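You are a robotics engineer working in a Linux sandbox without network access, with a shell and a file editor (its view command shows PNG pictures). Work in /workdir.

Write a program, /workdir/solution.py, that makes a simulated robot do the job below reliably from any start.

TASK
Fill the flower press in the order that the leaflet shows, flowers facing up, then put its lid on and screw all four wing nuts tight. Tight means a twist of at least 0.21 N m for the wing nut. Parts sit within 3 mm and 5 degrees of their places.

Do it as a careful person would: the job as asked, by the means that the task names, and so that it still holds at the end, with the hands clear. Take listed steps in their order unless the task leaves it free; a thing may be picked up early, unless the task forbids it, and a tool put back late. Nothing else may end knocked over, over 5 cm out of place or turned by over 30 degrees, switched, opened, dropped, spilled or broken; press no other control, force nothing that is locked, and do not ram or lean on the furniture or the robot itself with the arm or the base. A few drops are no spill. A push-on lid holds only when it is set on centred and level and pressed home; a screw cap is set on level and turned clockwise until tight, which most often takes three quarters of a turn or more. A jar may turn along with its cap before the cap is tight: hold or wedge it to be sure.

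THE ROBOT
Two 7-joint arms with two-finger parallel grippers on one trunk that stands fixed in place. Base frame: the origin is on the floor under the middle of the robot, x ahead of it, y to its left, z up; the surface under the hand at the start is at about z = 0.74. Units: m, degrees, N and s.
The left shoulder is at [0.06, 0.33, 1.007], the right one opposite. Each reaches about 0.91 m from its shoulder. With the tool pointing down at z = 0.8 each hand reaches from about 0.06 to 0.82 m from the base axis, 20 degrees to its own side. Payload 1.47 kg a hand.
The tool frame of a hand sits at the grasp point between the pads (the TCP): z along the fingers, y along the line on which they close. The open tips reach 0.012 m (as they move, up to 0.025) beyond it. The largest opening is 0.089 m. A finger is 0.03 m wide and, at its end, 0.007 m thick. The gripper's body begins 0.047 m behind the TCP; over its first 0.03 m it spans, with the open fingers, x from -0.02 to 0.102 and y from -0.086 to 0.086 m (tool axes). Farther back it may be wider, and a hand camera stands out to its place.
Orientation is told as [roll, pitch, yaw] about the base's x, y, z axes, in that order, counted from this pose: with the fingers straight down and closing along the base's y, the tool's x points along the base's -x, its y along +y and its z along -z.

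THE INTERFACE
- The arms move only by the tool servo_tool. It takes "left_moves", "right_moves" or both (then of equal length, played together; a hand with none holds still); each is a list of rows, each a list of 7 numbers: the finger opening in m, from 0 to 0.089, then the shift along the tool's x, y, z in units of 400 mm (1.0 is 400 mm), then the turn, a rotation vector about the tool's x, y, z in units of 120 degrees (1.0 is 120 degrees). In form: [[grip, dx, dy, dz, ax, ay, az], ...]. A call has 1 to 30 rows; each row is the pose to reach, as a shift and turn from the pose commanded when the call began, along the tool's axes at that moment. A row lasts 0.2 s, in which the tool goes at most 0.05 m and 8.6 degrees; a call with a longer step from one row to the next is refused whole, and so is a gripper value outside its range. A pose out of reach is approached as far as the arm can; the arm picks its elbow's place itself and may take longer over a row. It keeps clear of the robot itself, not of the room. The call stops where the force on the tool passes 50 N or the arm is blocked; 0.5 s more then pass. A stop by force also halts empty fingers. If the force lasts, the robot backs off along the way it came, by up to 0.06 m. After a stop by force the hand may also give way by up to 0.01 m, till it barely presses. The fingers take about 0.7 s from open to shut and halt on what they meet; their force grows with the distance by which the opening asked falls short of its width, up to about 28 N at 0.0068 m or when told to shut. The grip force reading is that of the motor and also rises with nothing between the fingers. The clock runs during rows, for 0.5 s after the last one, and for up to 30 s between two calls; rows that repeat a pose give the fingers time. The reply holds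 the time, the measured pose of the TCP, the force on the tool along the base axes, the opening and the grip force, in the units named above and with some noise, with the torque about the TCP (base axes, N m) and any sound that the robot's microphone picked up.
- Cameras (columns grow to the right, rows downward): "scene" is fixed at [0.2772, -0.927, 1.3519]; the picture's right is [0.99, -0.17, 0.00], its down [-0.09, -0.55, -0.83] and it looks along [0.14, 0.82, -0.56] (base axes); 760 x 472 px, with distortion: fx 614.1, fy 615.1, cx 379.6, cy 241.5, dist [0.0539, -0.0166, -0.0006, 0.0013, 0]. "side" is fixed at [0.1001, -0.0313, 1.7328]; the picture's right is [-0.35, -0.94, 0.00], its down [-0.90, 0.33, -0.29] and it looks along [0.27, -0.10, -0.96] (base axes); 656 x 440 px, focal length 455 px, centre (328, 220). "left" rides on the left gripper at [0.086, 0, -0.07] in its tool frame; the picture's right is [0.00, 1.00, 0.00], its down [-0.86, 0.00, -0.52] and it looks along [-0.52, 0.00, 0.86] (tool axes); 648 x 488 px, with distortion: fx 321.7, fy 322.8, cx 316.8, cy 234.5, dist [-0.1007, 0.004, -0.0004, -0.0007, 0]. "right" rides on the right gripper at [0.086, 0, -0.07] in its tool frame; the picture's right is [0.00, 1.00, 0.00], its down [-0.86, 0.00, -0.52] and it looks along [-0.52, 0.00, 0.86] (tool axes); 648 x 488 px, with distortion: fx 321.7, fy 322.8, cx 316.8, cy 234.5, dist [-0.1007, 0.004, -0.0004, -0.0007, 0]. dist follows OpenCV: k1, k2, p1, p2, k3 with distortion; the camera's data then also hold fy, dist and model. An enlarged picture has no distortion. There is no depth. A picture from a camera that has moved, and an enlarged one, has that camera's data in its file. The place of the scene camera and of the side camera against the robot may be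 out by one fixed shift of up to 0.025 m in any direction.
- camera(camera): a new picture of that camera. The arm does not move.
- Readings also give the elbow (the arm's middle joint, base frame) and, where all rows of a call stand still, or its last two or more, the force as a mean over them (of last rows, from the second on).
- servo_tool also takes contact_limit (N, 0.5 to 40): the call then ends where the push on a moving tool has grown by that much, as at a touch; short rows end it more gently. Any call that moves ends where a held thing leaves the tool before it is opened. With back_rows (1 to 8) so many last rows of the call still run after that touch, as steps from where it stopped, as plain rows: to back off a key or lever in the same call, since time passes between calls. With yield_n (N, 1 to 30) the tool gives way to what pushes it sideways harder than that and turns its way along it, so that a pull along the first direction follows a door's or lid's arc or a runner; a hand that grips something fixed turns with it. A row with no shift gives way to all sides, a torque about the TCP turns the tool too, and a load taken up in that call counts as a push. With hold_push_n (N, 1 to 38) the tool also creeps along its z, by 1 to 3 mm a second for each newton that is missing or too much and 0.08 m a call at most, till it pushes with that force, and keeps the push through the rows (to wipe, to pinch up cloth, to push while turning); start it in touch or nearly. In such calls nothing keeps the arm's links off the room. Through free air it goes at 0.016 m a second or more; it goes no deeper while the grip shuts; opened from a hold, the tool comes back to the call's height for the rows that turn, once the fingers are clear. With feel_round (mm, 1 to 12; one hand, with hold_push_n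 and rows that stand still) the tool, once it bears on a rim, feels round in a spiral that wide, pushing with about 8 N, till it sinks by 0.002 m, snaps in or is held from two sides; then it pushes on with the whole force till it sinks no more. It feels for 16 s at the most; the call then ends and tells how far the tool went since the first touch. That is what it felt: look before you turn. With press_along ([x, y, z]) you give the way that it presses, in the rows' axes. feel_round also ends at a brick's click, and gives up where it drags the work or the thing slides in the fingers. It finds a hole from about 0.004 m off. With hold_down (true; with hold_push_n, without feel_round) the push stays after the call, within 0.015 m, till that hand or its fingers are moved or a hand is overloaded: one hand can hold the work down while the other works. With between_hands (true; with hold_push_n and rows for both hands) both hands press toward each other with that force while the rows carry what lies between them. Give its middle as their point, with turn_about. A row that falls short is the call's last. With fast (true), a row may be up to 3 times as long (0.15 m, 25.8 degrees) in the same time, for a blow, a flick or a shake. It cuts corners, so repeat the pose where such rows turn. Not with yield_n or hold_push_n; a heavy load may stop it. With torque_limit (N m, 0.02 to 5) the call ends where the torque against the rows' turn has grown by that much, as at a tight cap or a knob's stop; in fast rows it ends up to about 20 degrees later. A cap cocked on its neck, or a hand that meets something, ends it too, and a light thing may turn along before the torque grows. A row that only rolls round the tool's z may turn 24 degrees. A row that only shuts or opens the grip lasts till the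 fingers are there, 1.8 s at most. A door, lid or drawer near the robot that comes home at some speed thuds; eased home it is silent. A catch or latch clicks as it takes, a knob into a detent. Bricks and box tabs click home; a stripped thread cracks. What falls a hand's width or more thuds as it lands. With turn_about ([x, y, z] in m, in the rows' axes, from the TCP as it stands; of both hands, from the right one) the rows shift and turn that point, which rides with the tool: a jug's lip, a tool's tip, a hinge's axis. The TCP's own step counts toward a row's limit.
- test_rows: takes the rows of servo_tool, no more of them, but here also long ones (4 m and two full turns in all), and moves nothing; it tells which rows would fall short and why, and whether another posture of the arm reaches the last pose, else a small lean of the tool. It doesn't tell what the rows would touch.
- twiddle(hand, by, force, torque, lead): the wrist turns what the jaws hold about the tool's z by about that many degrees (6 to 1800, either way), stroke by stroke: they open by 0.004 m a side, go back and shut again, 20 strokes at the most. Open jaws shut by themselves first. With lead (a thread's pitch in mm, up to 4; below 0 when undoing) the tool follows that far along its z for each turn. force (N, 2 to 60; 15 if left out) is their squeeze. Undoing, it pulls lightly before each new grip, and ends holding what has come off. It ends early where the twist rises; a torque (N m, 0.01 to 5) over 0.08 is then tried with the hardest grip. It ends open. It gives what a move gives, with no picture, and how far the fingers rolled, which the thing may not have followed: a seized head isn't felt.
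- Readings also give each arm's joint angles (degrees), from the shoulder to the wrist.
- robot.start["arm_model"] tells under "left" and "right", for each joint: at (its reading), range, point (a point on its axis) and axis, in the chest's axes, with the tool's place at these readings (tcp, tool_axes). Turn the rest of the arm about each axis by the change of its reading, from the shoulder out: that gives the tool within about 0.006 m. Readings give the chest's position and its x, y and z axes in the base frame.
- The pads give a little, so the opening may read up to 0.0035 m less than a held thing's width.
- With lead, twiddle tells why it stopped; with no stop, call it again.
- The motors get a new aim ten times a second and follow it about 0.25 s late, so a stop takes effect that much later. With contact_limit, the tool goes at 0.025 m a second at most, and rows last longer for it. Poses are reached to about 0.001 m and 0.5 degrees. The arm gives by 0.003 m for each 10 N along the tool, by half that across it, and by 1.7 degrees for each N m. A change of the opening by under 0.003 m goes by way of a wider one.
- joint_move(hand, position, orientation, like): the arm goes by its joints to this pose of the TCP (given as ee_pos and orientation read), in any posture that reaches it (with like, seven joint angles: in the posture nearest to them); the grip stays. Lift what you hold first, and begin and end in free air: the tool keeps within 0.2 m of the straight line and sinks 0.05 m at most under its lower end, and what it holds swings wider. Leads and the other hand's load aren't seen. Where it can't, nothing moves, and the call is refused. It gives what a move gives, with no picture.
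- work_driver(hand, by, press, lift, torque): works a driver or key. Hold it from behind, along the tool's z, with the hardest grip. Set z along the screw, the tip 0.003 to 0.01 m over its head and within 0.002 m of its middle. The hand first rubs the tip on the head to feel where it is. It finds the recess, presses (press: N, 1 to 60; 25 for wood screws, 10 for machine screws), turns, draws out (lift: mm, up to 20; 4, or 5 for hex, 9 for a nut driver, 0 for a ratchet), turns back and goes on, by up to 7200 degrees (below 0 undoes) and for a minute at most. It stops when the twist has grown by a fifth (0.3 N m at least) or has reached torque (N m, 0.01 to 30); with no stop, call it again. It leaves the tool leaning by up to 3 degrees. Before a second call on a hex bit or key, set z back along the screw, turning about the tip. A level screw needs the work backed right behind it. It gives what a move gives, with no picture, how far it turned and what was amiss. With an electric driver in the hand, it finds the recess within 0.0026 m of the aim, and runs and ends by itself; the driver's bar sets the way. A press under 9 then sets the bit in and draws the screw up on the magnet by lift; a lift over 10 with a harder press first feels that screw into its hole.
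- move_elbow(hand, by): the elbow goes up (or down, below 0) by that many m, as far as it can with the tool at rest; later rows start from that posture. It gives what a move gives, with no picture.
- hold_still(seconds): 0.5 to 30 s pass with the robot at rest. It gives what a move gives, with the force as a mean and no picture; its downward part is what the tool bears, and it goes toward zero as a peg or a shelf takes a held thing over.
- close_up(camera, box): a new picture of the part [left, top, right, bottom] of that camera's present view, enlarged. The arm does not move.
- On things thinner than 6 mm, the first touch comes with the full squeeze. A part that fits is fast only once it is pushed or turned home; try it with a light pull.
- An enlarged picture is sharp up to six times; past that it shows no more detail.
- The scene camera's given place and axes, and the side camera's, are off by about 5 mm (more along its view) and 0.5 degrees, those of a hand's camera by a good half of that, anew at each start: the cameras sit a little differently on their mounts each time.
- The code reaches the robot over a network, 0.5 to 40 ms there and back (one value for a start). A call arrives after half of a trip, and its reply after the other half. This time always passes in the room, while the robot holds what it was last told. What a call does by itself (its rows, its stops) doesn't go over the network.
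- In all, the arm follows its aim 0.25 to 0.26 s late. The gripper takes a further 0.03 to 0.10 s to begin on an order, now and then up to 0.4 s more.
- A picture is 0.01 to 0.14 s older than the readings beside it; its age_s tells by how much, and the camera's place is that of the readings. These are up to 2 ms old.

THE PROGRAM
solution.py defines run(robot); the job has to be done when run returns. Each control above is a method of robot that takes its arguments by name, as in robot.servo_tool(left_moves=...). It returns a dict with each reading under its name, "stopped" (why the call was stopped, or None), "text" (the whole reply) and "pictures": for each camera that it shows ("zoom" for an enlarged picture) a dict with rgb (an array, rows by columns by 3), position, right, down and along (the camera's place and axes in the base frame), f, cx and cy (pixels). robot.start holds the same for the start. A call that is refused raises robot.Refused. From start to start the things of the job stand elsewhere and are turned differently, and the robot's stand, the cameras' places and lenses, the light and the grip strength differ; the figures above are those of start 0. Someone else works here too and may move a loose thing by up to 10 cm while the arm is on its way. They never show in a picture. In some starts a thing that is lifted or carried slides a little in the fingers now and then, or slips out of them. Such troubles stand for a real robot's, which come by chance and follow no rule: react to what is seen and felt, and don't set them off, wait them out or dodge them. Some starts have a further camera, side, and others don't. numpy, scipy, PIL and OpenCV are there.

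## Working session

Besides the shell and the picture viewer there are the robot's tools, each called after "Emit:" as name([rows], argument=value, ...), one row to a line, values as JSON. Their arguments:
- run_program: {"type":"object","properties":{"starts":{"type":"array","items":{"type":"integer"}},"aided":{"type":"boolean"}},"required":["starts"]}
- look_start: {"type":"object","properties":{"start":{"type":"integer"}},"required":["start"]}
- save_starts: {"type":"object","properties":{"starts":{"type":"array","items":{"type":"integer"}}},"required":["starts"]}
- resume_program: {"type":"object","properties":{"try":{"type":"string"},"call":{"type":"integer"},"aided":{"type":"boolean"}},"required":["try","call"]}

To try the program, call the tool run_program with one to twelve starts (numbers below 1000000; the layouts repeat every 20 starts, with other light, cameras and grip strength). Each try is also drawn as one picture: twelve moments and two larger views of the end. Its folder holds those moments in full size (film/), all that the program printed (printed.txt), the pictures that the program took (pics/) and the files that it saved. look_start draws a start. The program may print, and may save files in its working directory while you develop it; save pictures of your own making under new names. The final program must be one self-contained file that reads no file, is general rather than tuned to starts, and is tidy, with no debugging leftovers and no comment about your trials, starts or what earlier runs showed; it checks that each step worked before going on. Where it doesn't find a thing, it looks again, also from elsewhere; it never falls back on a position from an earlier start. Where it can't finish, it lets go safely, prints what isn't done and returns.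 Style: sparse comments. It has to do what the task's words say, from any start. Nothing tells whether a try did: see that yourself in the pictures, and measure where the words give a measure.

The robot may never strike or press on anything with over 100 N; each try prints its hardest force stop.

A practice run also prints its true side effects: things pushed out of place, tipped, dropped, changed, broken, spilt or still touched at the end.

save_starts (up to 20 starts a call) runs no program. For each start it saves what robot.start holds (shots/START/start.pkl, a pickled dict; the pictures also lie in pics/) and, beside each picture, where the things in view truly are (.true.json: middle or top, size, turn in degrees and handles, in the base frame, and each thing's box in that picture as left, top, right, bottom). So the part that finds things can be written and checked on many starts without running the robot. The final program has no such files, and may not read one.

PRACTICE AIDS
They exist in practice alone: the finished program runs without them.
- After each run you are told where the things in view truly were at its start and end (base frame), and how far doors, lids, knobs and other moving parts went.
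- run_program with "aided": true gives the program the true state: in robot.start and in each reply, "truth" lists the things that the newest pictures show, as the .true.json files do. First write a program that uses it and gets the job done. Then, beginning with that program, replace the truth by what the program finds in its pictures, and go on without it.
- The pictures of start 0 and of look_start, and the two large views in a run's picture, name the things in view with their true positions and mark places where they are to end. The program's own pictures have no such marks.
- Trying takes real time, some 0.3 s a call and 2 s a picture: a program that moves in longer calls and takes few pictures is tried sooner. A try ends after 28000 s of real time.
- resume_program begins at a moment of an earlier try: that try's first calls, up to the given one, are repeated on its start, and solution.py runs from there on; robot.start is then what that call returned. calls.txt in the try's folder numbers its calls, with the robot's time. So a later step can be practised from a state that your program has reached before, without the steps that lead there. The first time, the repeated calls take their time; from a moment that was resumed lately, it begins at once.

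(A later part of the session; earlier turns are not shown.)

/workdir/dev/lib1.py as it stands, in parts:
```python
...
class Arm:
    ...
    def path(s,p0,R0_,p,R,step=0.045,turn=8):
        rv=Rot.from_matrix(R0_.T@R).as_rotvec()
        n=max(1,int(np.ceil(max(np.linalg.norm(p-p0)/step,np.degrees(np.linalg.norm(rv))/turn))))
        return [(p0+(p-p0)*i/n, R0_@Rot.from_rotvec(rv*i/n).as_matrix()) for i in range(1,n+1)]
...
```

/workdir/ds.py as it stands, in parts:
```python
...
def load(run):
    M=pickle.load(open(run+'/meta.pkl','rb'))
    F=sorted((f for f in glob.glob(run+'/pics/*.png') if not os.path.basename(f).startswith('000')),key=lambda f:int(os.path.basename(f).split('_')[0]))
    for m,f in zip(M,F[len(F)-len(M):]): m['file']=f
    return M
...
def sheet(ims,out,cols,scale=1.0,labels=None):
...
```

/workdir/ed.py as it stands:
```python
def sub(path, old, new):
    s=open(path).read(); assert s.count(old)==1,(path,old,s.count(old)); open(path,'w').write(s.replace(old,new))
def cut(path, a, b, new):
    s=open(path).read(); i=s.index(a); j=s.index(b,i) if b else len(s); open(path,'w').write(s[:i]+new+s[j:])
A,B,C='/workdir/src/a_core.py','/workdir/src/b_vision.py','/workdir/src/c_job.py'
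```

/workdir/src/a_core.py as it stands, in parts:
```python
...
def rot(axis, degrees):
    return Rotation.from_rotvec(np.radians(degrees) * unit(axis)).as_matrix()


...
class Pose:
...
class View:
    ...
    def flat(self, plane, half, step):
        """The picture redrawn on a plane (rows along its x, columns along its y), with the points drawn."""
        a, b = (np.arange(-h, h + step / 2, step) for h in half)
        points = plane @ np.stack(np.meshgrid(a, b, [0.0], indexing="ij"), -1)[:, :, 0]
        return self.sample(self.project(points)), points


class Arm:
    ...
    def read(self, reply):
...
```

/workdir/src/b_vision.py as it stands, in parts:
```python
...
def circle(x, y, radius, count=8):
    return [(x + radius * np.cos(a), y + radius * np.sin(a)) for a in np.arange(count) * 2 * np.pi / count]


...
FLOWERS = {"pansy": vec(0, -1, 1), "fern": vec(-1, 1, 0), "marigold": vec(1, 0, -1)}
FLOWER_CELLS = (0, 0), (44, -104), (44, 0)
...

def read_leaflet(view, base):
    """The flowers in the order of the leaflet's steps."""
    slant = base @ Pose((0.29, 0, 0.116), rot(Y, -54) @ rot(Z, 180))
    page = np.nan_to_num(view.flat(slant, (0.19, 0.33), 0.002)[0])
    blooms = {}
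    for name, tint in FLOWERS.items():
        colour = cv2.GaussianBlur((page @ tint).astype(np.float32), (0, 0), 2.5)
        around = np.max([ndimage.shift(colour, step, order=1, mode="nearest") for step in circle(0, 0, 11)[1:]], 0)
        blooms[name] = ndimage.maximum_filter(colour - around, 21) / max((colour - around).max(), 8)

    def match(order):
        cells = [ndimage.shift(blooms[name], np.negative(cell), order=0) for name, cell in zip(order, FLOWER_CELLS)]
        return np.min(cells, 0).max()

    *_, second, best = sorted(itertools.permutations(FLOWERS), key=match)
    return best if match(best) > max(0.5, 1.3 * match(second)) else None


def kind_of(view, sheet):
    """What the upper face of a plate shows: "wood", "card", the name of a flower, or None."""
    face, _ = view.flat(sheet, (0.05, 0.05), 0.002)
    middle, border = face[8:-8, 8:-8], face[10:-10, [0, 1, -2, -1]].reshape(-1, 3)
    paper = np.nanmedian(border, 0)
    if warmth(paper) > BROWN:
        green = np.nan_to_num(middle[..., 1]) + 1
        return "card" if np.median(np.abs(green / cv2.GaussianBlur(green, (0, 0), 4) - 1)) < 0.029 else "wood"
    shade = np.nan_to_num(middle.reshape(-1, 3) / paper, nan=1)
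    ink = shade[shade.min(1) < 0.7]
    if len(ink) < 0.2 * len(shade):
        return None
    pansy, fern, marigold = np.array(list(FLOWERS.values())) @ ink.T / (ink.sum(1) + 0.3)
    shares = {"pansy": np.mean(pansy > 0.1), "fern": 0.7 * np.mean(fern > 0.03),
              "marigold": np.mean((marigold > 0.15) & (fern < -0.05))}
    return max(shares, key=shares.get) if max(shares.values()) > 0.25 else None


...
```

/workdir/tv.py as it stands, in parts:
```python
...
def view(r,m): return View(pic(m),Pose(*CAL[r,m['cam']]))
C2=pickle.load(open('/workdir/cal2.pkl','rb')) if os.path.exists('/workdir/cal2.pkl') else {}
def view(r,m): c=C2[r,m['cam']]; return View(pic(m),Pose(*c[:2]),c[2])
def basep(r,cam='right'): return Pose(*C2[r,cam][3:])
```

```bash
cd /workdir; cat dev/drop4.py; cat dev/spy.py; cat lg.py; cat show.py; cat build.sh
```

```text
# own practice: nuts let go over the lid, over holders, and laid on their side
_pk0 = Job.pick_nut
def pick_nut(job, arm, tool, opening, nut):
    r = _pk0(job, arm, tool, opening, nut); log('   PINCH tilt %.0f roll %.0f open %.3f lean %.0f w %.1f' % (tilt(nut), np.degrees(np.arcsin(nut.R[2, 0])), opening, 180 - tilt(tool), 1000 * arm.width)); return r
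Job.pick_nut = pick_nut
def MAIN(robot):
    job = Job(robot); rng = np.random.default_rng(int(abs(sum(robot.start['left_ee_pos']) * 1e4)))
    job.find_press()
    for arm in job.driver, job.other(job.driver): job.gauge(arm)
    order = job.read_order(); job.take_stock(order)
    for k in range(6): job.add_sheet(order[k], order[k:].count(order[k]))
    job.retry(job.add_lid, tries=6)
    for corner, mode in zip(CORNERS, ('board', 'lid', 'holder', 'lid')):
        job.see_bolts(); held, origin = job.retry(job.take_nut, tries=10); arm = job.driver
        lean = 52
        if mode == 'board': p = vec(rng.uniform(-0.12, -0.03), rng.choice([-.105, .15]), 0.012)
        if mode == 'lid': p = vec(rng.choice([-1, 1]) * rng.uniform(0.015, 0.04), rng.uniform(-0.03, 0.03), 0.052); lean = rng.choice([20, 45, 45])
        if mode == 'holder': p = job.holders[rng.integers(len(job.holders))] + vec(*rng.uniform(-0.02, 0.02, 2), 0.025)
        job.map_out()
        for k in range(200):
            spot = job.base @ p
            R = rot(Z, heading(spot - arm.shoulder) + rng.uniform(-90, 90)) @ rot(Y, -lean) @ down(90)
            tool = Pose(spot - R @ held.p, R)
            if job.fits(arm, tool + -0.003 * Z, 0.03): break
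            if k % 20 == 19: p = p + 0.004 * Z
            if k == 100: p = vec(0.0345, -0.175, 0.025) + vec(*rng.uniform(-0.02, 0.02, 2), 0)
        try: arm.travel(tool, 0.88); arm.grip(0.03); arm.move(arm.aim + 0.08 * Z)
        except Trouble: job.let_go()
        log('DROP nut', mode, fmt(p)); job.spots = []
        _sv = Job.survey
        def survey(back):
            _sv(job, back); job.spots.sort(key=lambda s: np.linalg.norm(s - spot))
        job.survey = survey
        job.retry(job.seat_nut, corner, tries=10); del job.survey
        job.retry(job.run_down, corner, 360)

# ---- dev spy: wraps Job methods for logging
import traceback, functools
_run = run
SP = [None]
def fmt(v):
    if isinstance(v, Pose): return 'P(%.1f,%.1f,%.1f|%s)' % (*v.p * 1000, ','.join('%.1f' % a for a in turn_of(v.R)))
    if isinstance(v, Arm): return v.name
    if isinstance(v, View): return 'view'
    if isinstance(v, list) and len(v) > 3 and isinstance(v[0], Pose): return 'T%d' % len(v)
    if isinstance(v, (tuple, list)): return '(' + ' '.join(map(fmt, v)) + ')'
    if isinstance(v, (float, np.floating)): return '%.4g' % v
    return str(v)
def tline(word, origin=None):
    S = SP[0]
    o = np.zeros(3) if origin is None else origin
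    return ' | '.join('%s %d,%d,%d y%d t%d' % (t['name'].split()[0][:4] if 'blot' in t['name'] else t['name'].split()[-1][:4], *np.round((vec(*t['centre']) - o) * 1000), t['yaw'], t['tilt']) for t in S.truth if word(t))
def stack():
    S = SP[0]; b = things(S.truth, 'base')
    if b:
        c = vec(*b[0]['centre']); c[2] = 0.757
        log('   TRUTH', b[0]['centre'], b[0]['yaw'], tline(lambda t: np.hypot(*(vec(*t['centre']) - c)[:2]) < 0.09 and 'board' not in t['name'] and 'base' not in t['name'], c))
DEPTH = [0]
def wrapm(cls, name, after=None, tag=True):
    f = getattr(cls, name) if cls else globals()[name]
    @functools.wraps(f)
    def g(*a, **k):
        S = SP[0]; old = S.tag
        if cls and tag: S.tag = name
        DEPTH[0] += 1
        try: r = f(*a, **k)
        except Trouble as e:
            log('TROUBLE in', name, e, 'q', S.q('left'), S.q('right')); raise
        finally: S.tag = old; DEPTH[0] -= 1
        log(' ' * DEPTH[0] + '#%d t%.0f' % (S.n, S.last['time']), name, fmt(a[1:] if cls else ()), '->', fmt(r))
        if after: after(*a)
        return r
    setattr(cls, name, g) if cls else globals().__setitem__(name, g)
for n in [n for n in vars(Job) if not n.startswith('_') and callable(getattr(Job, n)) and n not in QUIET]:
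    wrapm(Job, n, (lambda *a: stack()) if n in ('see_top', 'see_bolts', 'lid_is_on') else (lambda *a: log('   TRUTH', tline(lambda t: 'nut' in t['name']))) if n == 'see_nut' else (lambda s, *a: log('   spots', np.round(np.array(s.spots)[:, :2] * 1000).astype(int).tolist() if s.spots else [])) if n == 'survey' else None)
def peek(name):
    f = getattr(Job, name)
    def g(s, *a, **k):
        S = SP[0]
        if AIDED[0]:
            old = S.tag; S.tag = 'peek_' + name; arm = a[0] if isinstance(a[0], Arm) else s.driver
            S.camera(camera=arm.name); S.tag = old
            held = [v for v in a if isinstance(v, Pose)]
            if held:
                e = arm.pose @ held[0]; lid = 'lid' in name; p = e @ (vec(0, 0, 0.0035) if lid else NUT_MIDDLE)
                log('   HELD', name, 'yaw %.0f tilt %.0f:' % (e.yaw, tilt(e)), tline(lambda t: ('lid' if lid else 'nut') in t['name'] and np.linalg.norm(t['centre'] - p) < 0.05, p))
            else: stack()
        return f(s, *a, **k)
    setattr(Job, name, g)
AIDED = [False]
for n in PEEK: peek(n)
_press = Arm.press
def press(s, force, *a, **k):
    z = s.pose.p[2]; f = s.force; _press(s, force, *a, **k); log('     press z %.1f -> %.1f' % (1000 * z, 1000 * s.pose.p[2]), 'xy', s.pose.p[:2], 'F', f, s.force, 'M', s.moment)
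Arm.press = press
_stroke = Job.stroke
def stroke(s, *a, **k):
    t0 = s.turned[a[0]]; r = _stroke(s, *a, **k); A = s.driver; log('        stroke %.0f' % (s.turned[a[0]] - t0), np.round(A.pose.p * 1000, 1), 'F', A.force, 'Mz', A.moment[2], 'q7', A.last_joint, 'w %.1f' % (A.width * 1000)); return r
Job.stroke = stroke
for n in LOUD: wrapm(None, n)
_fly, _settle = Arm.fly, Arm.settle
def fly(s, goal, posture):
    _fly(s, goal, posture); log('     fly', s.name, 't%.0f' % SP[0].last['time'], SP[0].q(s.name), 'err %.1f' % (1000 * np.linalg.norm(s.pose.p - goal.p)))
def settle(s, goal, *a, **k):
    n = SP[0].n; _settle(s, goal, *a, **k); log('     settle', SP[0].n - n, np.round((s.pose.p - goal.p) * 1000, 1), SP[0].q(s.name), 'F', s.force)
Arm.fly, Arm.settle = fly, settle
def run(robot):
    t0 = time.time(); S = SP[0] = Spy(robot); AIDED[0] = 'truth' in robot.start
    try: (MAIN or _run)(S)
    except Exception: log(traceback.format_exc()); print('EXC', traceback.format_exc()[-300:])
    log('END t%.0f real %.0f calls %d' % (S.last['time'], time.time() - t0, S.n))
import sys,re
# compact view of stroke lines
out=[];cur=[]
for l in open(sys.argv[1]):
    m=re.match(r'\s+stroke (\S+) .*Mz (\S+) q7 (\S+) w (\S+)',l)
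    if m: cur.append('%s:%s/%s'%(m[1],m[2],m[4])); continue
    if cur and ('run_down' in l or 'firm_up' in l): l=l.rstrip()+'   '+' '.join(cur)+'\n'; cur=[]
    if re.search(sys.argv[2] if len(sys.argv)>2 else '.',l): print(l.rstrip()[:260])
import sys; from ds import *
run,tags,cols,scale=sys.argv[1],sys.argv[2].split(','),int(sys.argv[3]),float(sys.argv[4])
M=[m for r in run.split(',') for m in load('runs/'+r) if m['tag'] in tags]
if len(sys.argv)>5: M=eval('M[%s]'%sys.argv[5])
sheet([pic(m)['rgb'] for m in M],'v/a.png',cols,scale,['%s %d'%(m['tag'],m['n']) for m in M])
#!/bin/bash
cd /workdir
if [ "$1" = final ]; then cat src/a_core.py src/b_vision.py src/c_job.py > solution.py
else cat src/a_core.py src/b_vision.py src/c_job.py dev/hooks.py dev/opts.py ${1:+dev/$1.py} dev/spy.py > solution.py; fi
python3 -m pyflakes solution.py 2>/dev/null | head; python3 -c "import ast;ast.parse(open('solution.py').read())"
```

```bash
cd /workdir; for s in 107 187 116; do echo == $s; python3 lg.py runs/032_start$s/log.txt 'DROP|PINCH|TROUBLE|see_nut|survey|nut_plan|fit_nut|read_leaf' | cut -c1-220 | tail -40; done
```

```text
== 107
   #771 t1592 fit_nut () -> (P(432.4,-56.0,799.2|60.8,-126.3,32.5) 0.4269)
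   #771 t1592 fit_nut () -> (P(430.5,-55.1,788.3|46.1,-51.8,94.2) 0.5162)
   #773 t1601 fit_nut () -> (P(430.0,-56.0,792.1|32.4,-25.9,99.7) 0.4787)
   #773 t1601 fit_nut () -> (P(430.8,-58.6,789.6|3.1,-3.2,103.5) 0.6297)
  #773 t1601 see_nut (right [ 0.4288 -0.0578  0.7885]) -> None
TROUBLE in take_nut no further nut could be taken q [-26 -18  -2 119   0  79 -57] [   3    0   -7  138   57   67 -118]
TROUBLE in seat_nut no further nut could be taken q [-26 -18  -2 119   0  79 -57] [   3    0   -7  138   57   67 -118]
  #787 t1631 survey (0.02) -> None
   #791 t1636 fit_nut () -> (P(430.7,-54.9,794.4|48.7,-61.1,93.0) 0.4908)
   #791 t1636 fit_nut () -> (P(430.5,-55.2,789.5|47.7,-52.6,93.2) 0.5273)
   #793 t1645 fit_nut () -> (P(430.5,-58.0,791.0|12.1,-9.7,103.3) 0.4916)
   #793 t1645 fit_nut () -> (P(430.8,-58.8,790.3|4.1,-3.9,103.6) 0.6322)
  #793 t1645 see_nut (right [ 0.4307 -0.0591  0.7885]) -> None
TROUBLE in take_nut no further nut could be taken q [-25 -18  -3 119  -1  79 -57] [   5    0   -9  138   57   67 -118]
TROUBLE in seat_nut no further nut could be taken q [-25 -18  -3 119  -1  79 -57] [   5    0   -9  138   57   67 -118]
  #805 t1674 survey (0.1) -> None
   #809 t1679 fit_nut () -> (P(430.4,-58.5,790.5|5.3,-4.7,103.8) 0.4858)
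   #809 t1679 fit_nut () -> (P(430.0,-55.5,788.6|46.7,-49.7,93.9) 0.5159)
   #811 t1688 fit_nut () -> (P(430.2,-57.8,790.5|13.4,-10.6,102.6) 0.4923)
   #811 t1688 fit_nut () -> (P(430.5,-58.7,789.8|4.4,-3.5,103.0) 0.6311)
  #811 t1688 see_nut (right [ 0.4314 -0.0588  0.7885]) -> None
TROUBLE in take_nut no further nut could be taken q [-25 -18  -3 119  -1  79 -57] [   6    0  -10  138   57   67 -118]
TROUBLE in seat_nut no further nut could be taken q [-25 -18  -3 119  -1  79 -57] [   6    0  -10  138   57   67 -118]
  #823 t1714 survey (-0.04) -> None
   #827 t1719 fit_nut () -> (P(430.5,-58.8,799.2|138.4,-111.1,7.5) 0.5278)
   #827 t1719 fit_nut () -> (P(430.6,-55.1,788.8|46.4,-52.4,93.5) 0.5156)
   #829 t1728 fit_nut () -> (P(430.5,-58.0,790.4|10.9,-9.7,103.4) 0.4912)
   #829 t1728 fit_nut () -> (P(430.8,-58.7,789.6|2.9,-3.6,103.4) 0.6326)
  #829 t1728 see_nut (right [ 0.43   -0.0585  0.7885]) -> None
TROUBLE in take_nut no further nut could be taken q [-25 -18  -3 119  -1  79 -57] [   2    0   -7  138   57   67 -118]
TROUBLE in seat_nut no further nut could be taken q [-25 -18  -3 119  -1  79 -57] [   2    0   -7  138   57   67 -118]
  #842 t1754 survey (0.02) -> None
   #846 t1760 fit_nut () -> (P(441.2,-66.4,787.1|97.7,-81.0,-58.6) 0.2794)
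   #846 t1760 fit_nut () -> (P(430.6,-55.0,788.5|47.5,-51.6,93.0) 0.5286)
   #848 t1768 fit_nut () -> (P(430.6,-57.9,790.3|11.2,-9.4,103.1) 0.4901)
   #848 t1768 fit_nut () -> (P(430.9,-58.8,789.5|1.9,-2.1,103.4) 0.6307)
  #848 t1768 see_nut (right [ 0.4305 -0.0588  0.7885]) -> None
TROUBLE in take_nut no further nut could be taken q [-27 -18  -1 119   0  79 -58] [   4    0   -9  138   57   67 -118]
TROUBLE in seat_nut no further nut could be taken q [-27 -18  -1 119   0  79 -58] [   4    0   -9  138   57   67 -118]
    job.retry(job.seat_nut, corner, tries=10); del job.survey
== 187
TROUBLE in take_nut a nut lies where no hand can take it q [-26 -18  -1 119   0  79 -58] [   1   -1   -5  141   67   58 -123]
 #690 t1396 survey (-0.04) -> None
  #695 t1403 fit_nut () -> (P(479.2,-70.4,869.6|142.5,36.9,55.7) 0.4455)
  #695 t1403 fit_nut () -> (P(487.3,-58.5,785.7|52.5,78.2,55.5) 0.8626)
 #695 t1403 see_nut (right [ 0.4924 -0.0586  0.7885]) -> P(487.3,-58.5,787.9|52.5,78.2,55.5)
TROUBLE in nut_plan a nut lies where no hand can take it q [-26 -18  -2 119  -1  79 -57] [  -1   -1   -2  141   68   58 -122]
TROUBLE in take_nut a nut lies where no hand can take it q [-26 -18  -2 119  -1  79 -57] [  -1   -1   -2  141   68   58 -122]
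 #706 t1427 survey (0.02) -> None
  #711 t1433 fit_nut () -> (P(477.0,-74.0,866.9|67.4,42.5,25.1) 0.4058)
  #711 t1433 fit_nut () -> (P(487.3,-58.4,787.2|54.0,79.9,53.6) 0.8556)
 #711 t1433 see_nut (right [ 0.4928 -0.0596  0.7885]) -> P(487.3,-58.4,788.6|54.0,79.9,53.6)
TROUBLE in nut_plan a nut lies where no hand can take it q [-25 -18  -2 119  -1  79 -57] [  -1   -1   -1  141   68   58 -122]
TROUBLE in take_nut a nut lies where no hand can take it q [-25 -18  -2 119  -1  79 -57] [  -1   -1   -1  141   68   58 -122]
 #721 t1459 survey (0.1) -> None
  #725 t1463 fit_nut () -> (P(425.8,-87.2,787.1|1.9,-2.4,89.9) 0.5561)
  #725 t1463 fit_nut () -> (P(426.1,-87.9,785.6|-2.6,1.5,89.7) 0.7862)
 #725 t1463 see_nut (right [ 0.4248 -0.0865  0.7885]) -> P(426.0,-87.5,785.6|0.0,0.0,89.7)
 #725 t1463 nut_plan (P(426.0,-87.5,785.6|0.0,0.0,89.7) right) -> (right P(426.0,-87.5,819.6|127.0,-127.6,-0.0) 0.011 None)
TROUBLE in pick_nut a nut does not come away q [-25 -18  -2 119  -1  79 -58] [  8   8  26 134  -6  39 128]
TROUBLE in take_nut a nut does not come away q [-25 -18  -2 119  -1  79 -58] [  8   8  26 134  -6  39 128]
 #746 t1503 survey (-0.04) -> None
  #750 t1508 fit_nut () -> (P(532.8,-87.1,787.7|-0.4,-15.6,83.8) 0.6153)
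  #750 t1508 fit_nut () -> (P(487.4,-58.8,787.4|54.7,80.4,53.5) 0.8602)
 #750 t1508 see_nut (right [ 0.4926 -0.0606  0.7885]) -> P(487.4,-58.8,788.7|54.7,80.4,53.5)
TROUBLE in nut_plan a nut lies where no hand can take it q [-25 -18  -2 119  -1  79 -57] [  -3   -1    0  141   67   58 -122]
TROUBLE in take_nut a nut lies where no hand can take it q [-25 -18  -2 119  -1  79 -57] [  -3   -1    0  141   67   58 -122]
 #760 t1528 survey (0.02) -> None
  #764 t1532 fit_nut () -> (P(489.1,-52.7,782.8|61.5,77.6,-1.3) 0.401)
  #764 t1532 fit_nut () -> (P(487.3,-58.9,786.6|52.0,77.7,55.5) 0.8657)
 #764 t1532 see_nut (right [ 0.4928 -0.0615  0.7885]) -> P(487.3,-58.9,787.9|52.0,77.7,55.5)
TROUBLE in nut_plan a nut lies where no hand can take it q [-24 -18  -3 119  -1  79 -57] [  -2   -1   -2  141   67   58 -122]
TROUBLE in take_nut a nut lies where no hand can take it q [-24 -18  -3 119  -1  79 -57] [  -2   -1   -2  141   67   58 -122]
 #774 t1555 survey (0.1) -> None
  #779 t1562 fit_nut () -> (P(425.6,-87.6,786.8|1.8,-1.1,90.6) 0.5475)
  #779 t1562 fit_nut () -> (P(426.0,-88.1,785.9|-2.2,1.3,90.6) 0.7869)
 #779 t1562 see_nut (right [ 0.4257 -0.0882  0.7885]) -> P(425.9,-87.8,785.9|0.0,0.0,90.6)
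 #779 t1562 nut_plan (P(425.9,-87.8,785.9|0.0,0.0,90.6) right) -> (right P(425.9,-87.8,819.9|126.6,127.9,0.0) 0.011 None)
TROUBLE in pick_nut a nut does not come away q [-24 -18  -3 119  -1  79 -57] [ 15   8  18 134  -5  38 -53]
TROUBLE in take_nut a nut does not come away q [-24 -18  -3 119  -1  79 -57] [ 15   8  18 134  -5  38 -53]
    r = _pk0(job, arm, tool, opening, nut); log('   PINCH tilt %.0f roll %.0f open %.3f lean %.0f w %.1f' % (tilt(nut), np.degrees(np.arcsin(nut.R[2, 0])), opening, 180 - tilt(tool), 1000 * arm.width)); return r
== 116
TROUBLE in read_order the leaflet could not be read q [-26 -18  -2 119   0  79 -58] [ -24    4   59   97  -35   58 -132]
```

```bash
cd /workdir; python3 show.py 032_start116 read_order 3 0.8; cp v/a.png v/b.png; python3 lg.py runs/032_start116/log.txt | tail -30 | cut -c1-200; python3 show.py 032_start107 see_nut 3 0.6 -3:; cp v/a.png v/c.png; python3 show.py 032_start187 see_nut 4 0.5 -8:
```

```text
     fly right t6 [-27 -18  -1 119   0  79 -58] err 0.3
     fly left t12 [-27 -18  -1 119   0  79 -58] err 0.8
#10 t18 find_press () -> None
 #18 t35 calibrate () -> (P(-1.7,-1.1,-2.0|0.0,0.2,-0.3) P(629.5,-134.6,757.2|0.0,0.0,0.5))
  #20 t45 stopped in row 11 (right hand): the force on the tool change
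 #21 t46 calibrate () -> (P(-1.7,-1.1,-2.0|0.0,0.3,-0.3) P(629.5,-134.6,757.2|0.0,0.0,0.5))
#21 t46 gauge (right) -> None
     fly right t58 [-27 -18  -1 119   0  79 -58] err 0.7
 #32 t73 calibrate () -> (P(-2.7,-0.5,0.3|-0.1,0.2,0.0) P(629.5,-134.0,756.3|0.0,0.0,0.2))
 #32 t73 calibrate () -> (P(-2.6,-0.2,0.3|-0.0,0.2,0.0) P(629.4,-133.9,756.8|0.0,0.0,0.2))
#32 t73 gauge (left) -> None
     fly left t90 [-26 -18  -2 119   0  79 -58] err 0.5
TROUBLE in read_order the leaflet could not be read q [-26 -18  -2 119   0  79 -58] [ -24    4   59   97  -35   58 -132]
Traceback (most recent call last):
  File "solution.py", line 1830, in run
    try: (MAIN or _run)(S)
         ~~~~~~~~~~~~~~^^^
  File "solution.py", line 1731, in MAIN
    order = job.read_order(); job.take_stock(order)
  File "solution.py", line 1787, in g
    try: r = f(*a, **k)
             ~^^^^^^^^^
  File "solution.py", line 942, in read_order
    raise Trouble("the leaflet could not be read")
<run_path>.Trouble: the leaflet could not be read
END t98 real 174 calls 40
```

View /workdir/v/b.png

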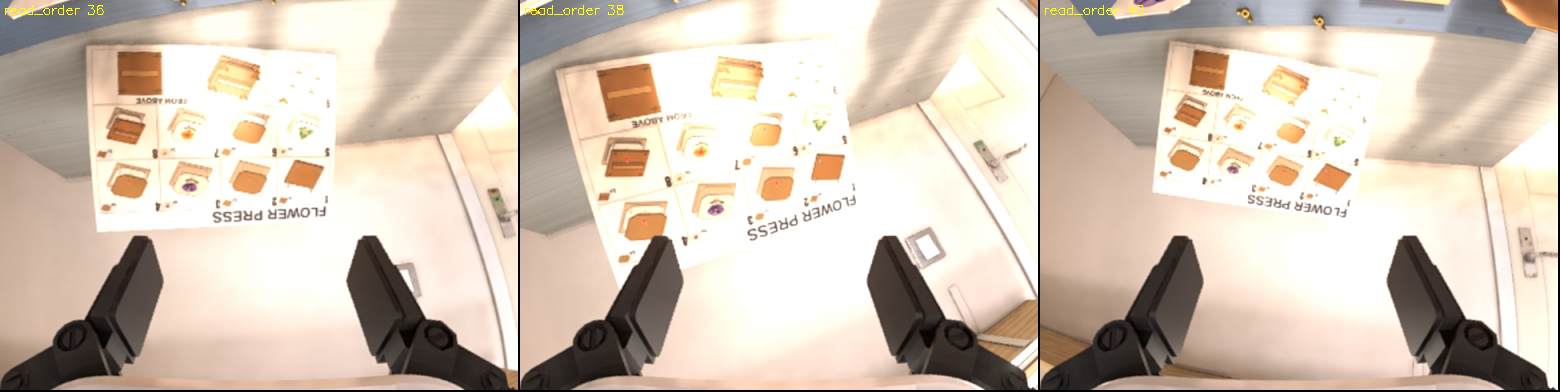

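View /workdir/v/c.png

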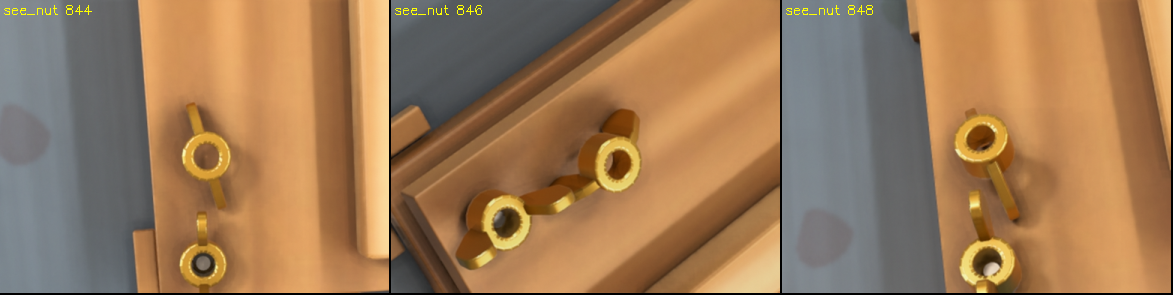

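View /workdir/v/a.png

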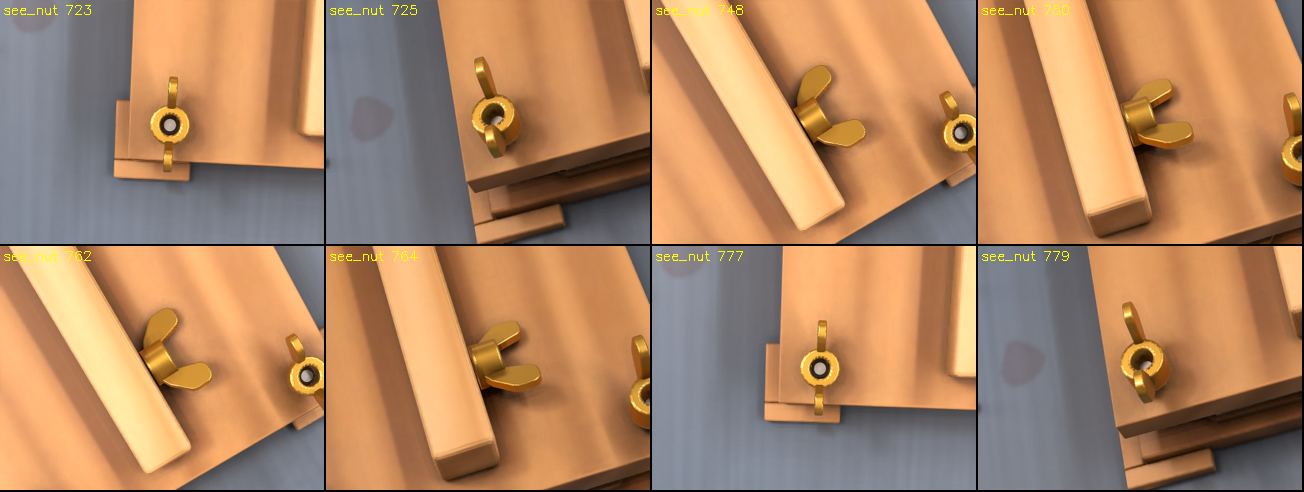

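```bash
cd /workdir; cat tv.py ds.py mkcal.py | head -90; ls runs | sed 's/_start.*//' | uniq -c; python3 mkcal.py '032_*' 2>&1 | tail -3
```

```text
import sys,time,glob; sys.path.insert(0,'/workdir')
from ds import *
src=open('/workdir/src/a_core.py').read()+open('/workdir/src/b_vision.py').read()
exec(compile(src,'src','exec'))
np.set_printoptions(precision=2,suppress=True,linewidth=200)
RUNS=['/workdir/runs/013_start8']+['/workdir/runs/014_start%d'%s for s in (1,4,5,6,7,12,15,18,19)]
def truth(M):
    T={}
    for m in M:
        for t in m['reply']['truth']: T[(t['name'],tuple(t['centre']))]=t
    return list(T.values())
def base_of(M):
    C=np.array([t for t in truth(M) if 'base' in t['name']][0]['centre']); C[2]=0.757; return C
def draw(V,shape,col=(255,0,255),im=None):
    im=V.rgb.copy() if im is None else im
    for a,b in V.project(shape[:,:2]): cv2.line(im,tuple(int(v*16) for v in a),tuple(int(v*16) for v in b),col,1,cv2.LINE_8,4)
    return im
CAL=pickle.load(open('/workdir/cal.pkl','rb')) if os.path.exists('/workdir/cal.pkl') else {}
def view(r,m): return View(pic(m),Pose(*CAL[r,m['cam']]))
C2=pickle.load(open('/workdir/cal2.pkl','rb')) if os.path.exists('/workdir/cal2.pkl') else {}
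def view(r,m): c=C2[r,m['cam']]; return View(pic(m),Pose(*c[:2]),c[2])
def basep(r,cam='right'): return Pose(*C2[r,cam][3:])
import pickle,glob,cv2,numpy as np,os
def load(run):
    M=pickle.load(open(run+'/meta.pkl','rb'))
    F=sorted((f for f in glob.glob(run+'/pics/*.png') if not os.path.basename(f).startswith('000')),key=lambda f:int(os.path.basename(f).split('_')[0]))
    for m,f in zip(M,F[len(F)-len(M):]): m['file']=f
    return M
def pic(m):
    p=dict(m['pic']); p['rgb']=cv2.cvtColor(cv2.imread(m['file']),cv2.COLOR_BGR2RGB); return p
def sheet(ims,out,cols,scale=1.0,labels=None):
    o=[]
    for i,im in enumerate(ims):
        im=np.nan_to_num(np.asarray(im,np.float32)).clip(0,255).astype(np.uint8)
        if im.ndim==2: im=cv2.cvtColor(im,cv2.COLOR_GRAY2RGB)
        im=cv2.resize(im,None,fx=scale,fy=scale,interpolation=cv2.INTER_AREA if scale<1 else cv2.INTER_CUBIC)
        if labels: cv2.putText(im,str(labels[i]),(3,14),0,0.45,(255,255,0),1)
        o.append(im)
    H=max(i.shape[0] for i in o); W=max(i.shape[1] for i in o)
    o=[cv2.copyMakeBorder(i,0,H-i.shape[0]+2,0,W-i.shape[1]+2,0) for i in o]
    while len(o)%cols: o.append(np.zeros_like(o[0]))
    cv2.imwrite(out,np.vstack([np.hstack(o[i:i+cols]) for i in range(0,len(o),cols)])[...,::-1])
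from tv import *
import re
C2=pickle.load(open('cal2.pkl','rb')) if os.path.exists('cal2.pkl') else {}
for r in sorted(sum([glob.glob('/workdir/runs/'+a) for a in sys.argv[1:]],[])):
    if (r,'right') in C2 or not os.path.exists(r+'/meta.pkl'): continue
    M=load(r); L=open(r+'/log.txt').read().split('\n')
    for cam in ('right','left'):
        k=[i for i,l in enumerate(L) if 'gauge (%s) -> None'%cam in l]
        if not k: continue
        l=[l for l in L[:k[0]] if 'calibrate ()' in l][-1]; v=[float(x) for x in re.findall(r'-?\d+\.\d+',l)]
        V=[View(pic(m)) for m in M if m['tag']=='gauge' and m['cam']==cam][-4:]
        mount,base=calibrate(V,Pose(np.array(v[6:9])/1000,rot(Z,v[11]+1e-9)),0.2); C2[r,cam]=(mount.p,mount.R,colour_balance(V,base),base.p,base.R)
pickle.dump(C2,open('cal2.pkl','wb'))
      1 002
      1 003
      1 004
      4 005
      3 006
      1 007
      1 008
      1 009
      1 010
      3 011
      3 012
      1 013
      9 014
      1 015
      1 016
      3 017
      6 018
      1 019
      1 020
      8 021
      1 022
      1 023
      1 024
     12 025
     12 026
     10 027
     12 028
      8 029
      5 030
     12 031
     12 032
```

```bash
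cd /workdir; cat > tx1.py <<'EOF'
from tv import *
def scores(view, base):
    slant = base @ Pose((0.29, 0, 0.116), rot(Y, -54) @ rot(Z, 180))
    page = np.nan_to_num(view.flat(slant, (0.19, 0.33), 0.002)[0])
    blooms = {}; raw={}
    for name, tint in FLOWERS.items():
        colour = cv2.GaussianBlur((page @ tint).astype(np.float32), (0, 0), 2.5)
        around = np.max([ndimage.shift(colour, step, order=1, mode="nearest") for step in circle(0, 0, 11)[1:]], 0)
        raw[name]=colour-around
        blooms[name] = ndimage.maximum_filter(colour - around, 21) / max((colour - around).max(), 8)
    def match(order):
        cells = [ndimage.shift(blooms[name], np.negative(cell), order=0) for name, cell in zip(order, FLOWER_CELLS)]
        return np.min(cells, 0).max()
    o=sorted(itertools.permutations(FLOWERS), key=match)
    return page,raw,o[-1],match(o[-1]),match(o[-2])
P=[];L=[]
for (r,cam) in sorted(C2):
    if cam!='right': continue
    try: M=[m for m in load(r) if m['tag']=='read_order']
    except Exception: continue
    for m in M:
        page,raw,best,a,b=scores(view(r,m),basep(r))
        if a<0.8 or b>0.5 or len(M)>1:
            print(r[-14:],m['n'],best,'%.2f %.2f'%(a,b),[round(float(v.max())) for v in raw.values()]); P.append(page); L.append(r[-8:])
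sheet(P[:20],'v/a.png',4,1.2,L)
print(len([k for k in C2 if k[1]=='right']))
EOF
python3 tx1.py
```

```text
ns/018_start22 26 ('pansy', 'fern', 'marigold') 0.79 0.39 [15, 7, 62]
ns/021_start46 46 ('pansy', 'fern', 'marigold') 0.38 0.19 [29, 13, 73]
ns/021_start46 48 ('pansy', 'fern', 'marigold') 0.58 0.25 [33, 13, 76]
ns/021_start56 40 ('pansy', 'fern', 'marigold') 0.53 0.20 [24, 10, 79]
s/031_start207 39 ('pansy', 'fern', 'marigold') 0.77 0.23 [33, 10, 63]
s/032_start101 38 ('pansy', 'fern', 'marigold') 0.39 0.23 [31, 14, 77]
s/032_start101 40 ('pansy', 'fern', 'marigold') 1.00 0.16 [38, 14, 73]
s/032_start116 36 ('pansy', 'marigold', 'fern') 0.43 0.31 [19, 12, 91]
s/032_start116 38 ('pansy', 'marigold', 'fern') 0.59 0.52 [15, 10, 99]
s/032_start116 40 ('pansy', 'marigold', 'fern') 0.49 0.46 [14, 10, 90]
104
```

View /workdir/v/a.png

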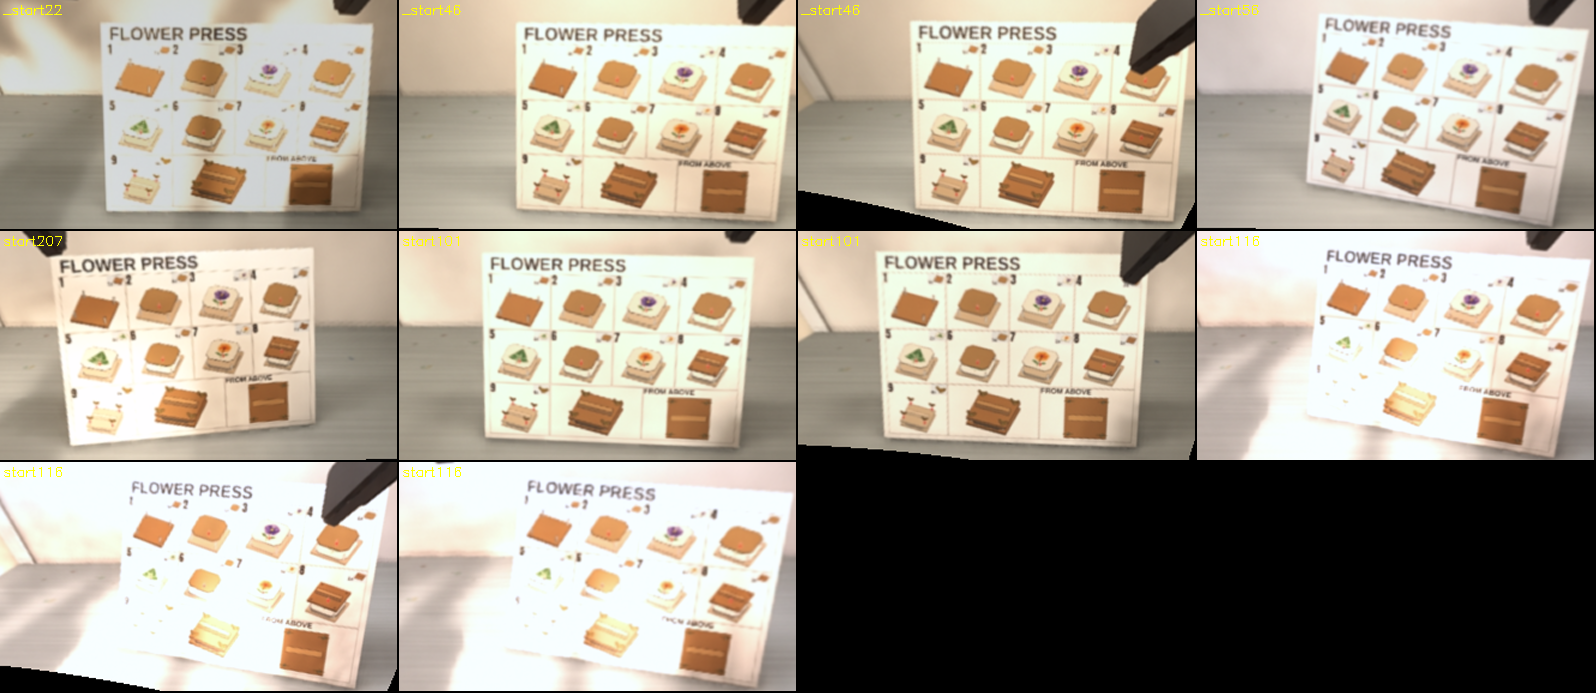

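```bash
cd /workdir; cat > tx2.py <<'EOF'
from tv import *
if not os.path.exists('pages.pkl'):
    PG=[]
    for (r,cam) in sorted(C2):
        if cam!='right': continue
        try: M=[m for m in load(r) if m['tag']=='read_order']
        except Exception: continue
        for m in M:
            slant = basep(r) @ Pose((0.29, 0, 0.116), rot(Y, -54) @ rot(Z, 180))
            PG.append((r[-12:],np.nan_to_num(view(r,m).flat(slant, (0.19, 0.33), 0.002)[0])))
    pickle.dump(PG,open('pages.pkl','wb'))
PG=pickle.load(open('pages.pkl','rb'))
def scores(page,W=35):
    paper=cv2.blur(cv2.dilate(page,np.ones((25,25))),(15,15))
    shade=page/(paper+10)
    blooms = {}; raw={}
    for name, tint in FLOWERS.items():
        colour = cv2.GaussianBlur((shade @ tint).astype(np.float32), (0, 0), 2.5)
        if name!='marigold': colour=np.maximum(colour,0)
        around = np.max([ndimage.shift(colour, step, order=1, mode="nearest") for step in circle(0, 0, 13)], 0)
        raw[name]=colour-around
        blooms[name] = ndimage.maximum_filter(colour - around, W) / max((colour - around).max(), 0.03)
    def match(order):
        cells = {name: ndimage.shift(blooms[name], np.negative(cell), order=0) for name, cell in zip(order, FLOWER_CELLS)}
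        return (np.minimum(cells['pansy'],cells['fern'])+0.0*cells['marigold']).max()
    o=sorted(itertools.permutations(FLOWERS), key=match)
    return raw,o[-1],match(o[-1]),match(o[-2])
P=[];A=[]
for r,page in PG:
    raw,best,a,b=scores(page); A.append((a,b))
    if a<0.9 or b>0.45 or '116' in r or best!=('pansy','fern','marigold'):
        print(r,best,'%.2f %.2f'%(a,b),[round(100*float(v.max())) for v in raw.values()]); P+=[page]+[raw[k]/raw[k].max()*255 for k in ('pansy','fern')]
print(np.percentile(A,[0,10,50,90,100],axis=0).T,len(A))
sheet(P[:24],'v/a.png',6,0.8)
EOF
python3 tx2.py
```

```text
s/017_start1 ('pansy', 'fern', 'marigold') 0.85 0.14 [7, 3, 32]
/018_start20 ('pansy', 'fern', 'marigold') 0.44 0.13 [5, 2, 30]
/018_start37 ('marigold', 'fern', 'pansy') 0.62 0.62 [7, 2, 30]
/021_start46 ('marigold', 'fern', 'pansy') 0.05 0.05 [5, 0, 32]
/021_start46 ('pansy', 'fern', 'marigold') 0.11 0.09 [6, 1, 33]
/021_start49 ('pansy', 'fern', 'marigold') 1.00 0.48 [8, 4, 32]
/021_start54 ('pansy', 'fern', 'marigold') 0.59 0.17 [5, 2, 28]
/021_start56 ('marigold', 'fern', 'pansy') 0.18 0.18 [7, 1, 30]
/025_start69 ('pansy', 'fern', 'marigold') 1.00 0.69 [9, 5, 32]
/025_start76 ('marigold', 'fern', 'pansy') 1.00 1.00 [11, 6, 30]
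028_start147 ('pansy', 'fern', 'marigold') 0.70 0.09 [7, 2, 29]
028_start149 ('pansy', 'fern', 'marigold') 1.00 0.48 [9, 5, 31]
028_start157 ('pansy', 'fern', 'marigold') 1.00 0.90 [11, 7, 30]
029_start171 ('pansy', 'fern', 'marigold') 0.07 0.03 [7, 0, 29]
031_start209 ('pansy', 'fern', 'marigold') 1.00 0.68 [11, 7, 31]
032_start101 ('pansy', 'fern', 'marigold') 0.41 0.07 [7, 1, 31]
032_start101 ('pansy', 'fern', 'marigold') 0.61 0.10 [10, 2, 31]
032_start109 ('pansy', 'fern', 'marigold') 1.00 0.50 [8, 5, 31]
032_start116 ('marigold', 'fern', 'pansy') 0.33 0.33 [5, 1, 27]
032_start116 ('marigold', 'fern', 'pansy') 0.43 0.43 [6, 1, 29]
032_start116 ('marigold', 'fern', 'pansy') 0.41 0.41 [4, 1, 26]
032_start117 ('pansy', 'fern', 'marigold') 1.00 0.93 [9, 4, 31]
[[0.05 0.44 1.   1.   1.  ]
 [0.03 0.06 0.14 0.48 1.  ]] 76
```

View /workdir/v/a.png

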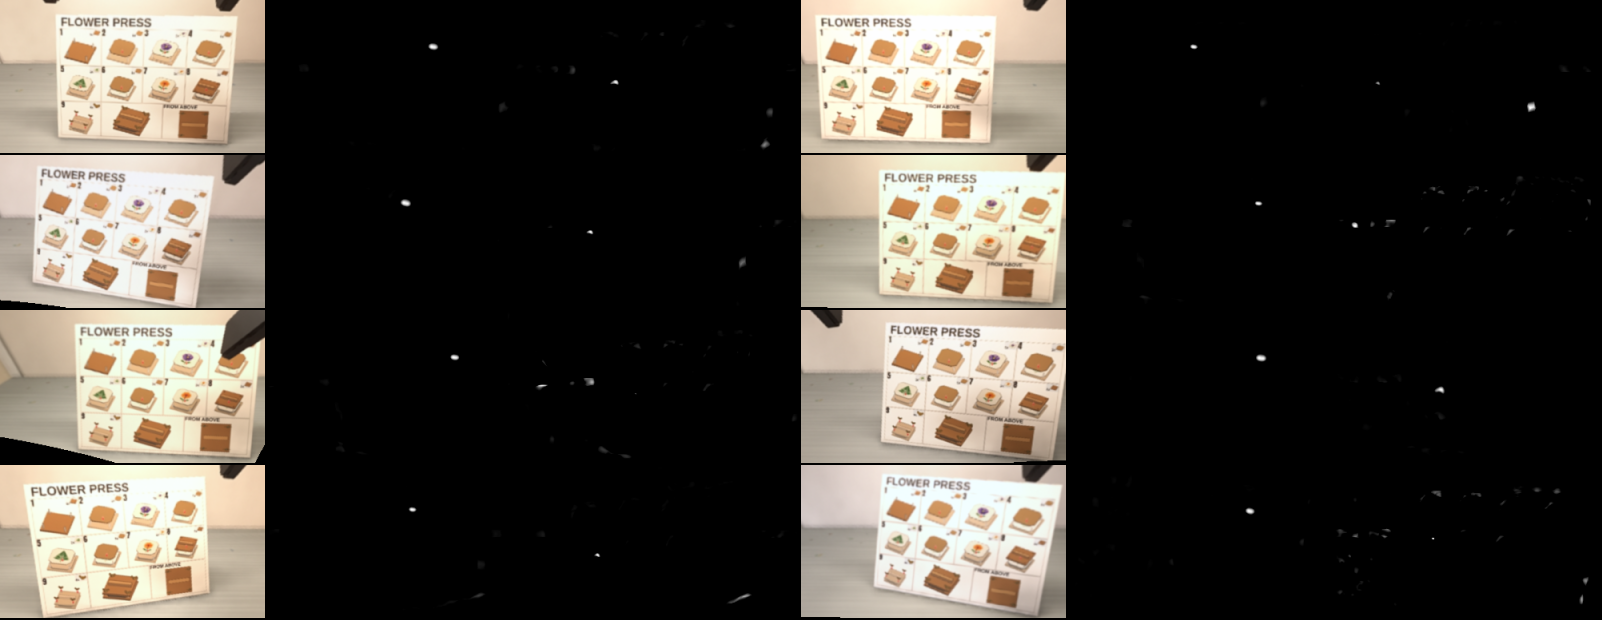

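```bash
cd /workdir; cat > tx3.py <<'EOF'
from tv import *
PG=pickle.load(open('pages.pkl','rb'))
def scores(page,W=33):
    paper=cv2.blur(cv2.dilate(page,np.ones((25,25))),(15,15))
    r,g,b=np.moveaxis(page/(paper+10),-1,0)
    inks={'pansy':b-g,'fern':np.clip(np.minimum(g-b,0.15+4*(g-r)),0,np.maximum(0.95-r,0)),'marigold':r-b}
    blooms = {}; raw={}
    for name, ink in inks.items():
        colour = cv2.GaussianBlur(np.maximum(ink,0).astype(np.float32), (0, 0), 2.5)
        around = np.max([ndimage.shift(colour, step, order=1, mode="nearest") for step in circle(0, 0, 13)], 0)
        raw[name]=colour-around
        blooms[name] = ndimage.maximum_filter(colour - around, W) / max((colour - around).max(), 0.03)
    def match(order):
        cells = {name: ndimage.shift(blooms[name], np.negative(cell), order=0) for name, cell in zip(order, FLOWER_CELLS)}
        return (np.minimum(cells['pansy'],cells['fern'])+0.0*cells['marigold']).max()
    o=sorted(itertools.permutations(FLOWERS), key=match)
    return raw,o[-1],match(o[-1]),match(o[-2])
P=[];A=[];D=[]
for r,page in PG:
    raw,best,a,b=scores(page); A.append((a,b))
    pk=[np.array(np.unravel_index(raw[k].argmax(),raw[k].shape)) for k in ('pansy','fern')]; D.append(pk[1]-pk[0])
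    if a<0.9 or b>0.45 or '116' in r or best!=('pansy','fern','marigold'):
        print(r,best,'%.2f %.2f'%(a,b),[round(100*float(v.max())) for v in raw.values()],D[-1]); P+=[page]+[raw[k]/raw[k].max()*255 for k in ('pansy','fern')]
print(np.percentile(A,[0,10,50,90,100],axis=0).T,len(A)); print(np.percentile(D,[0,10,50,90,100],axis=0).T)
sheet(P[:24],'v/a.png',6,0.8)
EOF
python3 tx3.py
```

```text
/018_start37 ('pansy', 'fern', 'marigold') 1.00 0.85 [8, 13, 30] [  36 -101]
/021_start49 ('pansy', 'fern', 'marigold') 1.00 0.55 [9, 14, 32] [  39 -108]
/021_start56 ('pansy', 'fern', 'marigold') 1.00 0.91 [8, 11, 30] [  35 -104]
/025_start69 ('pansy', 'fern', 'marigold') 1.00 0.50 [9, 15, 32] [  39 -108]
/025_start76 ('pansy', 'fern', 'marigold') 1.00 0.95 [11, 10, 30] [  35 -106]
028_start149 ('pansy', 'fern', 'marigold') 1.00 0.50 [9, 12, 31] [  39 -108]
028_start157 ('pansy', 'fern', 'marigold') 1.00 0.83 [11, 9, 30] [  37 -103]
031_start209 ('pansy', 'fern', 'marigold') 1.00 0.52 [11, 11, 31] [  39 -110]
032_start109 ('pansy', 'fern', 'marigold') 1.00 0.46 [8, 12, 31] [  40 -109]
032_start116 ('pansy', 'fern', 'marigold') 1.00 0.94 [6, 14, 27] [  34 -103]
032_start116 ('pansy', 'fern', 'marigold') 1.00 0.87 [7, 12, 29] [ 36 -98]
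032_start116 ('pansy', 'fern', 'marigold') 1.00 0.94 [5, 14, 26] [  34 -104]
032_start117 ('pansy', 'fern', 'marigold') 1.00 0.86 [9, 12, 31] [  36 -104]
[[1.   1.   1.   1.   1.  ]
 [0.05 0.14 0.31 0.69 0.95]] 76
[[  34.   38.   45.   52.   58.]
 [-113. -111. -106. -102.  -98.]]
```

```bash
cd /workdir; cp -r src src_old10; cat > e1.py <<'EOF'
from ed import *
s=open(B).read()
a=s.index('def read_leaflet'); b=s.index('def kind_of')
s=s[:a]+'''def read_leaflet(view, base):
    """The flowers in the order of the leaflet's steps, told by where the violet and the green one are drawn."""
    def bloom(ink):
        ink = cv2.GaussianBlur(np.maximum(ink, 0), (0, 0), 2.5)
        lone = ink - np.max([ndimage.shift(ink, step, order=1, mode="nearest") for step in circle(0, 0, 13)], 0)
        return ndimage.maximum_filter(lone, 19) / max(lone.max(), 0.03)

    def match(order):
        cells = dict(zip(order, FLOWER_CELLS))
        return np.minimum(violet, ndimage.shift(leafy, np.subtract(cells["pansy"], cells["fern"]), order=0)).max()

    slant = base @ Pose((0.29, 0, 0.116), rot(Y, -54) @ rot(Z, 180))
    page = np.nan_to_num(view.flat(slant, (0.19, 0.33), 0.002)[0])
    red, green, blue = np.moveaxis(page / (cv2.blur(cv2.dilate(page, np.ones((25, 25))), (15, 15)) + 10), -1, 0)
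    violet, leafy = bloom(blue - green), bloom(np.min([green - blue, 0.15 + 4 * (green - red), 0.95 - red], 0))
    *_, second, best = sorted(itertools.permutations(FLOWERS), key=match)
    return best if match(best) > max(0.5, 1.5 * match(second)) else None


'''+s[b:]
open(B,'w').write(s)
EOF
python3 e1.py; cat > tx4.py <<'EOF'
from tv import *
import inspect
PG=pickle.load(open('pages.pkl','rb'))
s=open('src/b_vision.py').read(); s=s[s.index('def read_leaflet'):s.index('def kind_of')].replace('return best if','return best,match(best),match(second)#')
exec(s)
class V:
    def __init__(s,p): s.p=p
    def flat(s,*a): return s.p,None
R=[read_leaflet(V(p),Pose()) for r,p in PG]
print({r[0] for r in R},np.percentile([r[1:] for r in R],[0,10,50,90,100],axis=0).T)
EOF
python3 tx4.py
```

```text
{('pansy', 'fern', 'marigold')} [[1.   1.   1.   1.   1.  ]
 [0.03 0.07 0.16 0.31 0.4 ]]
```

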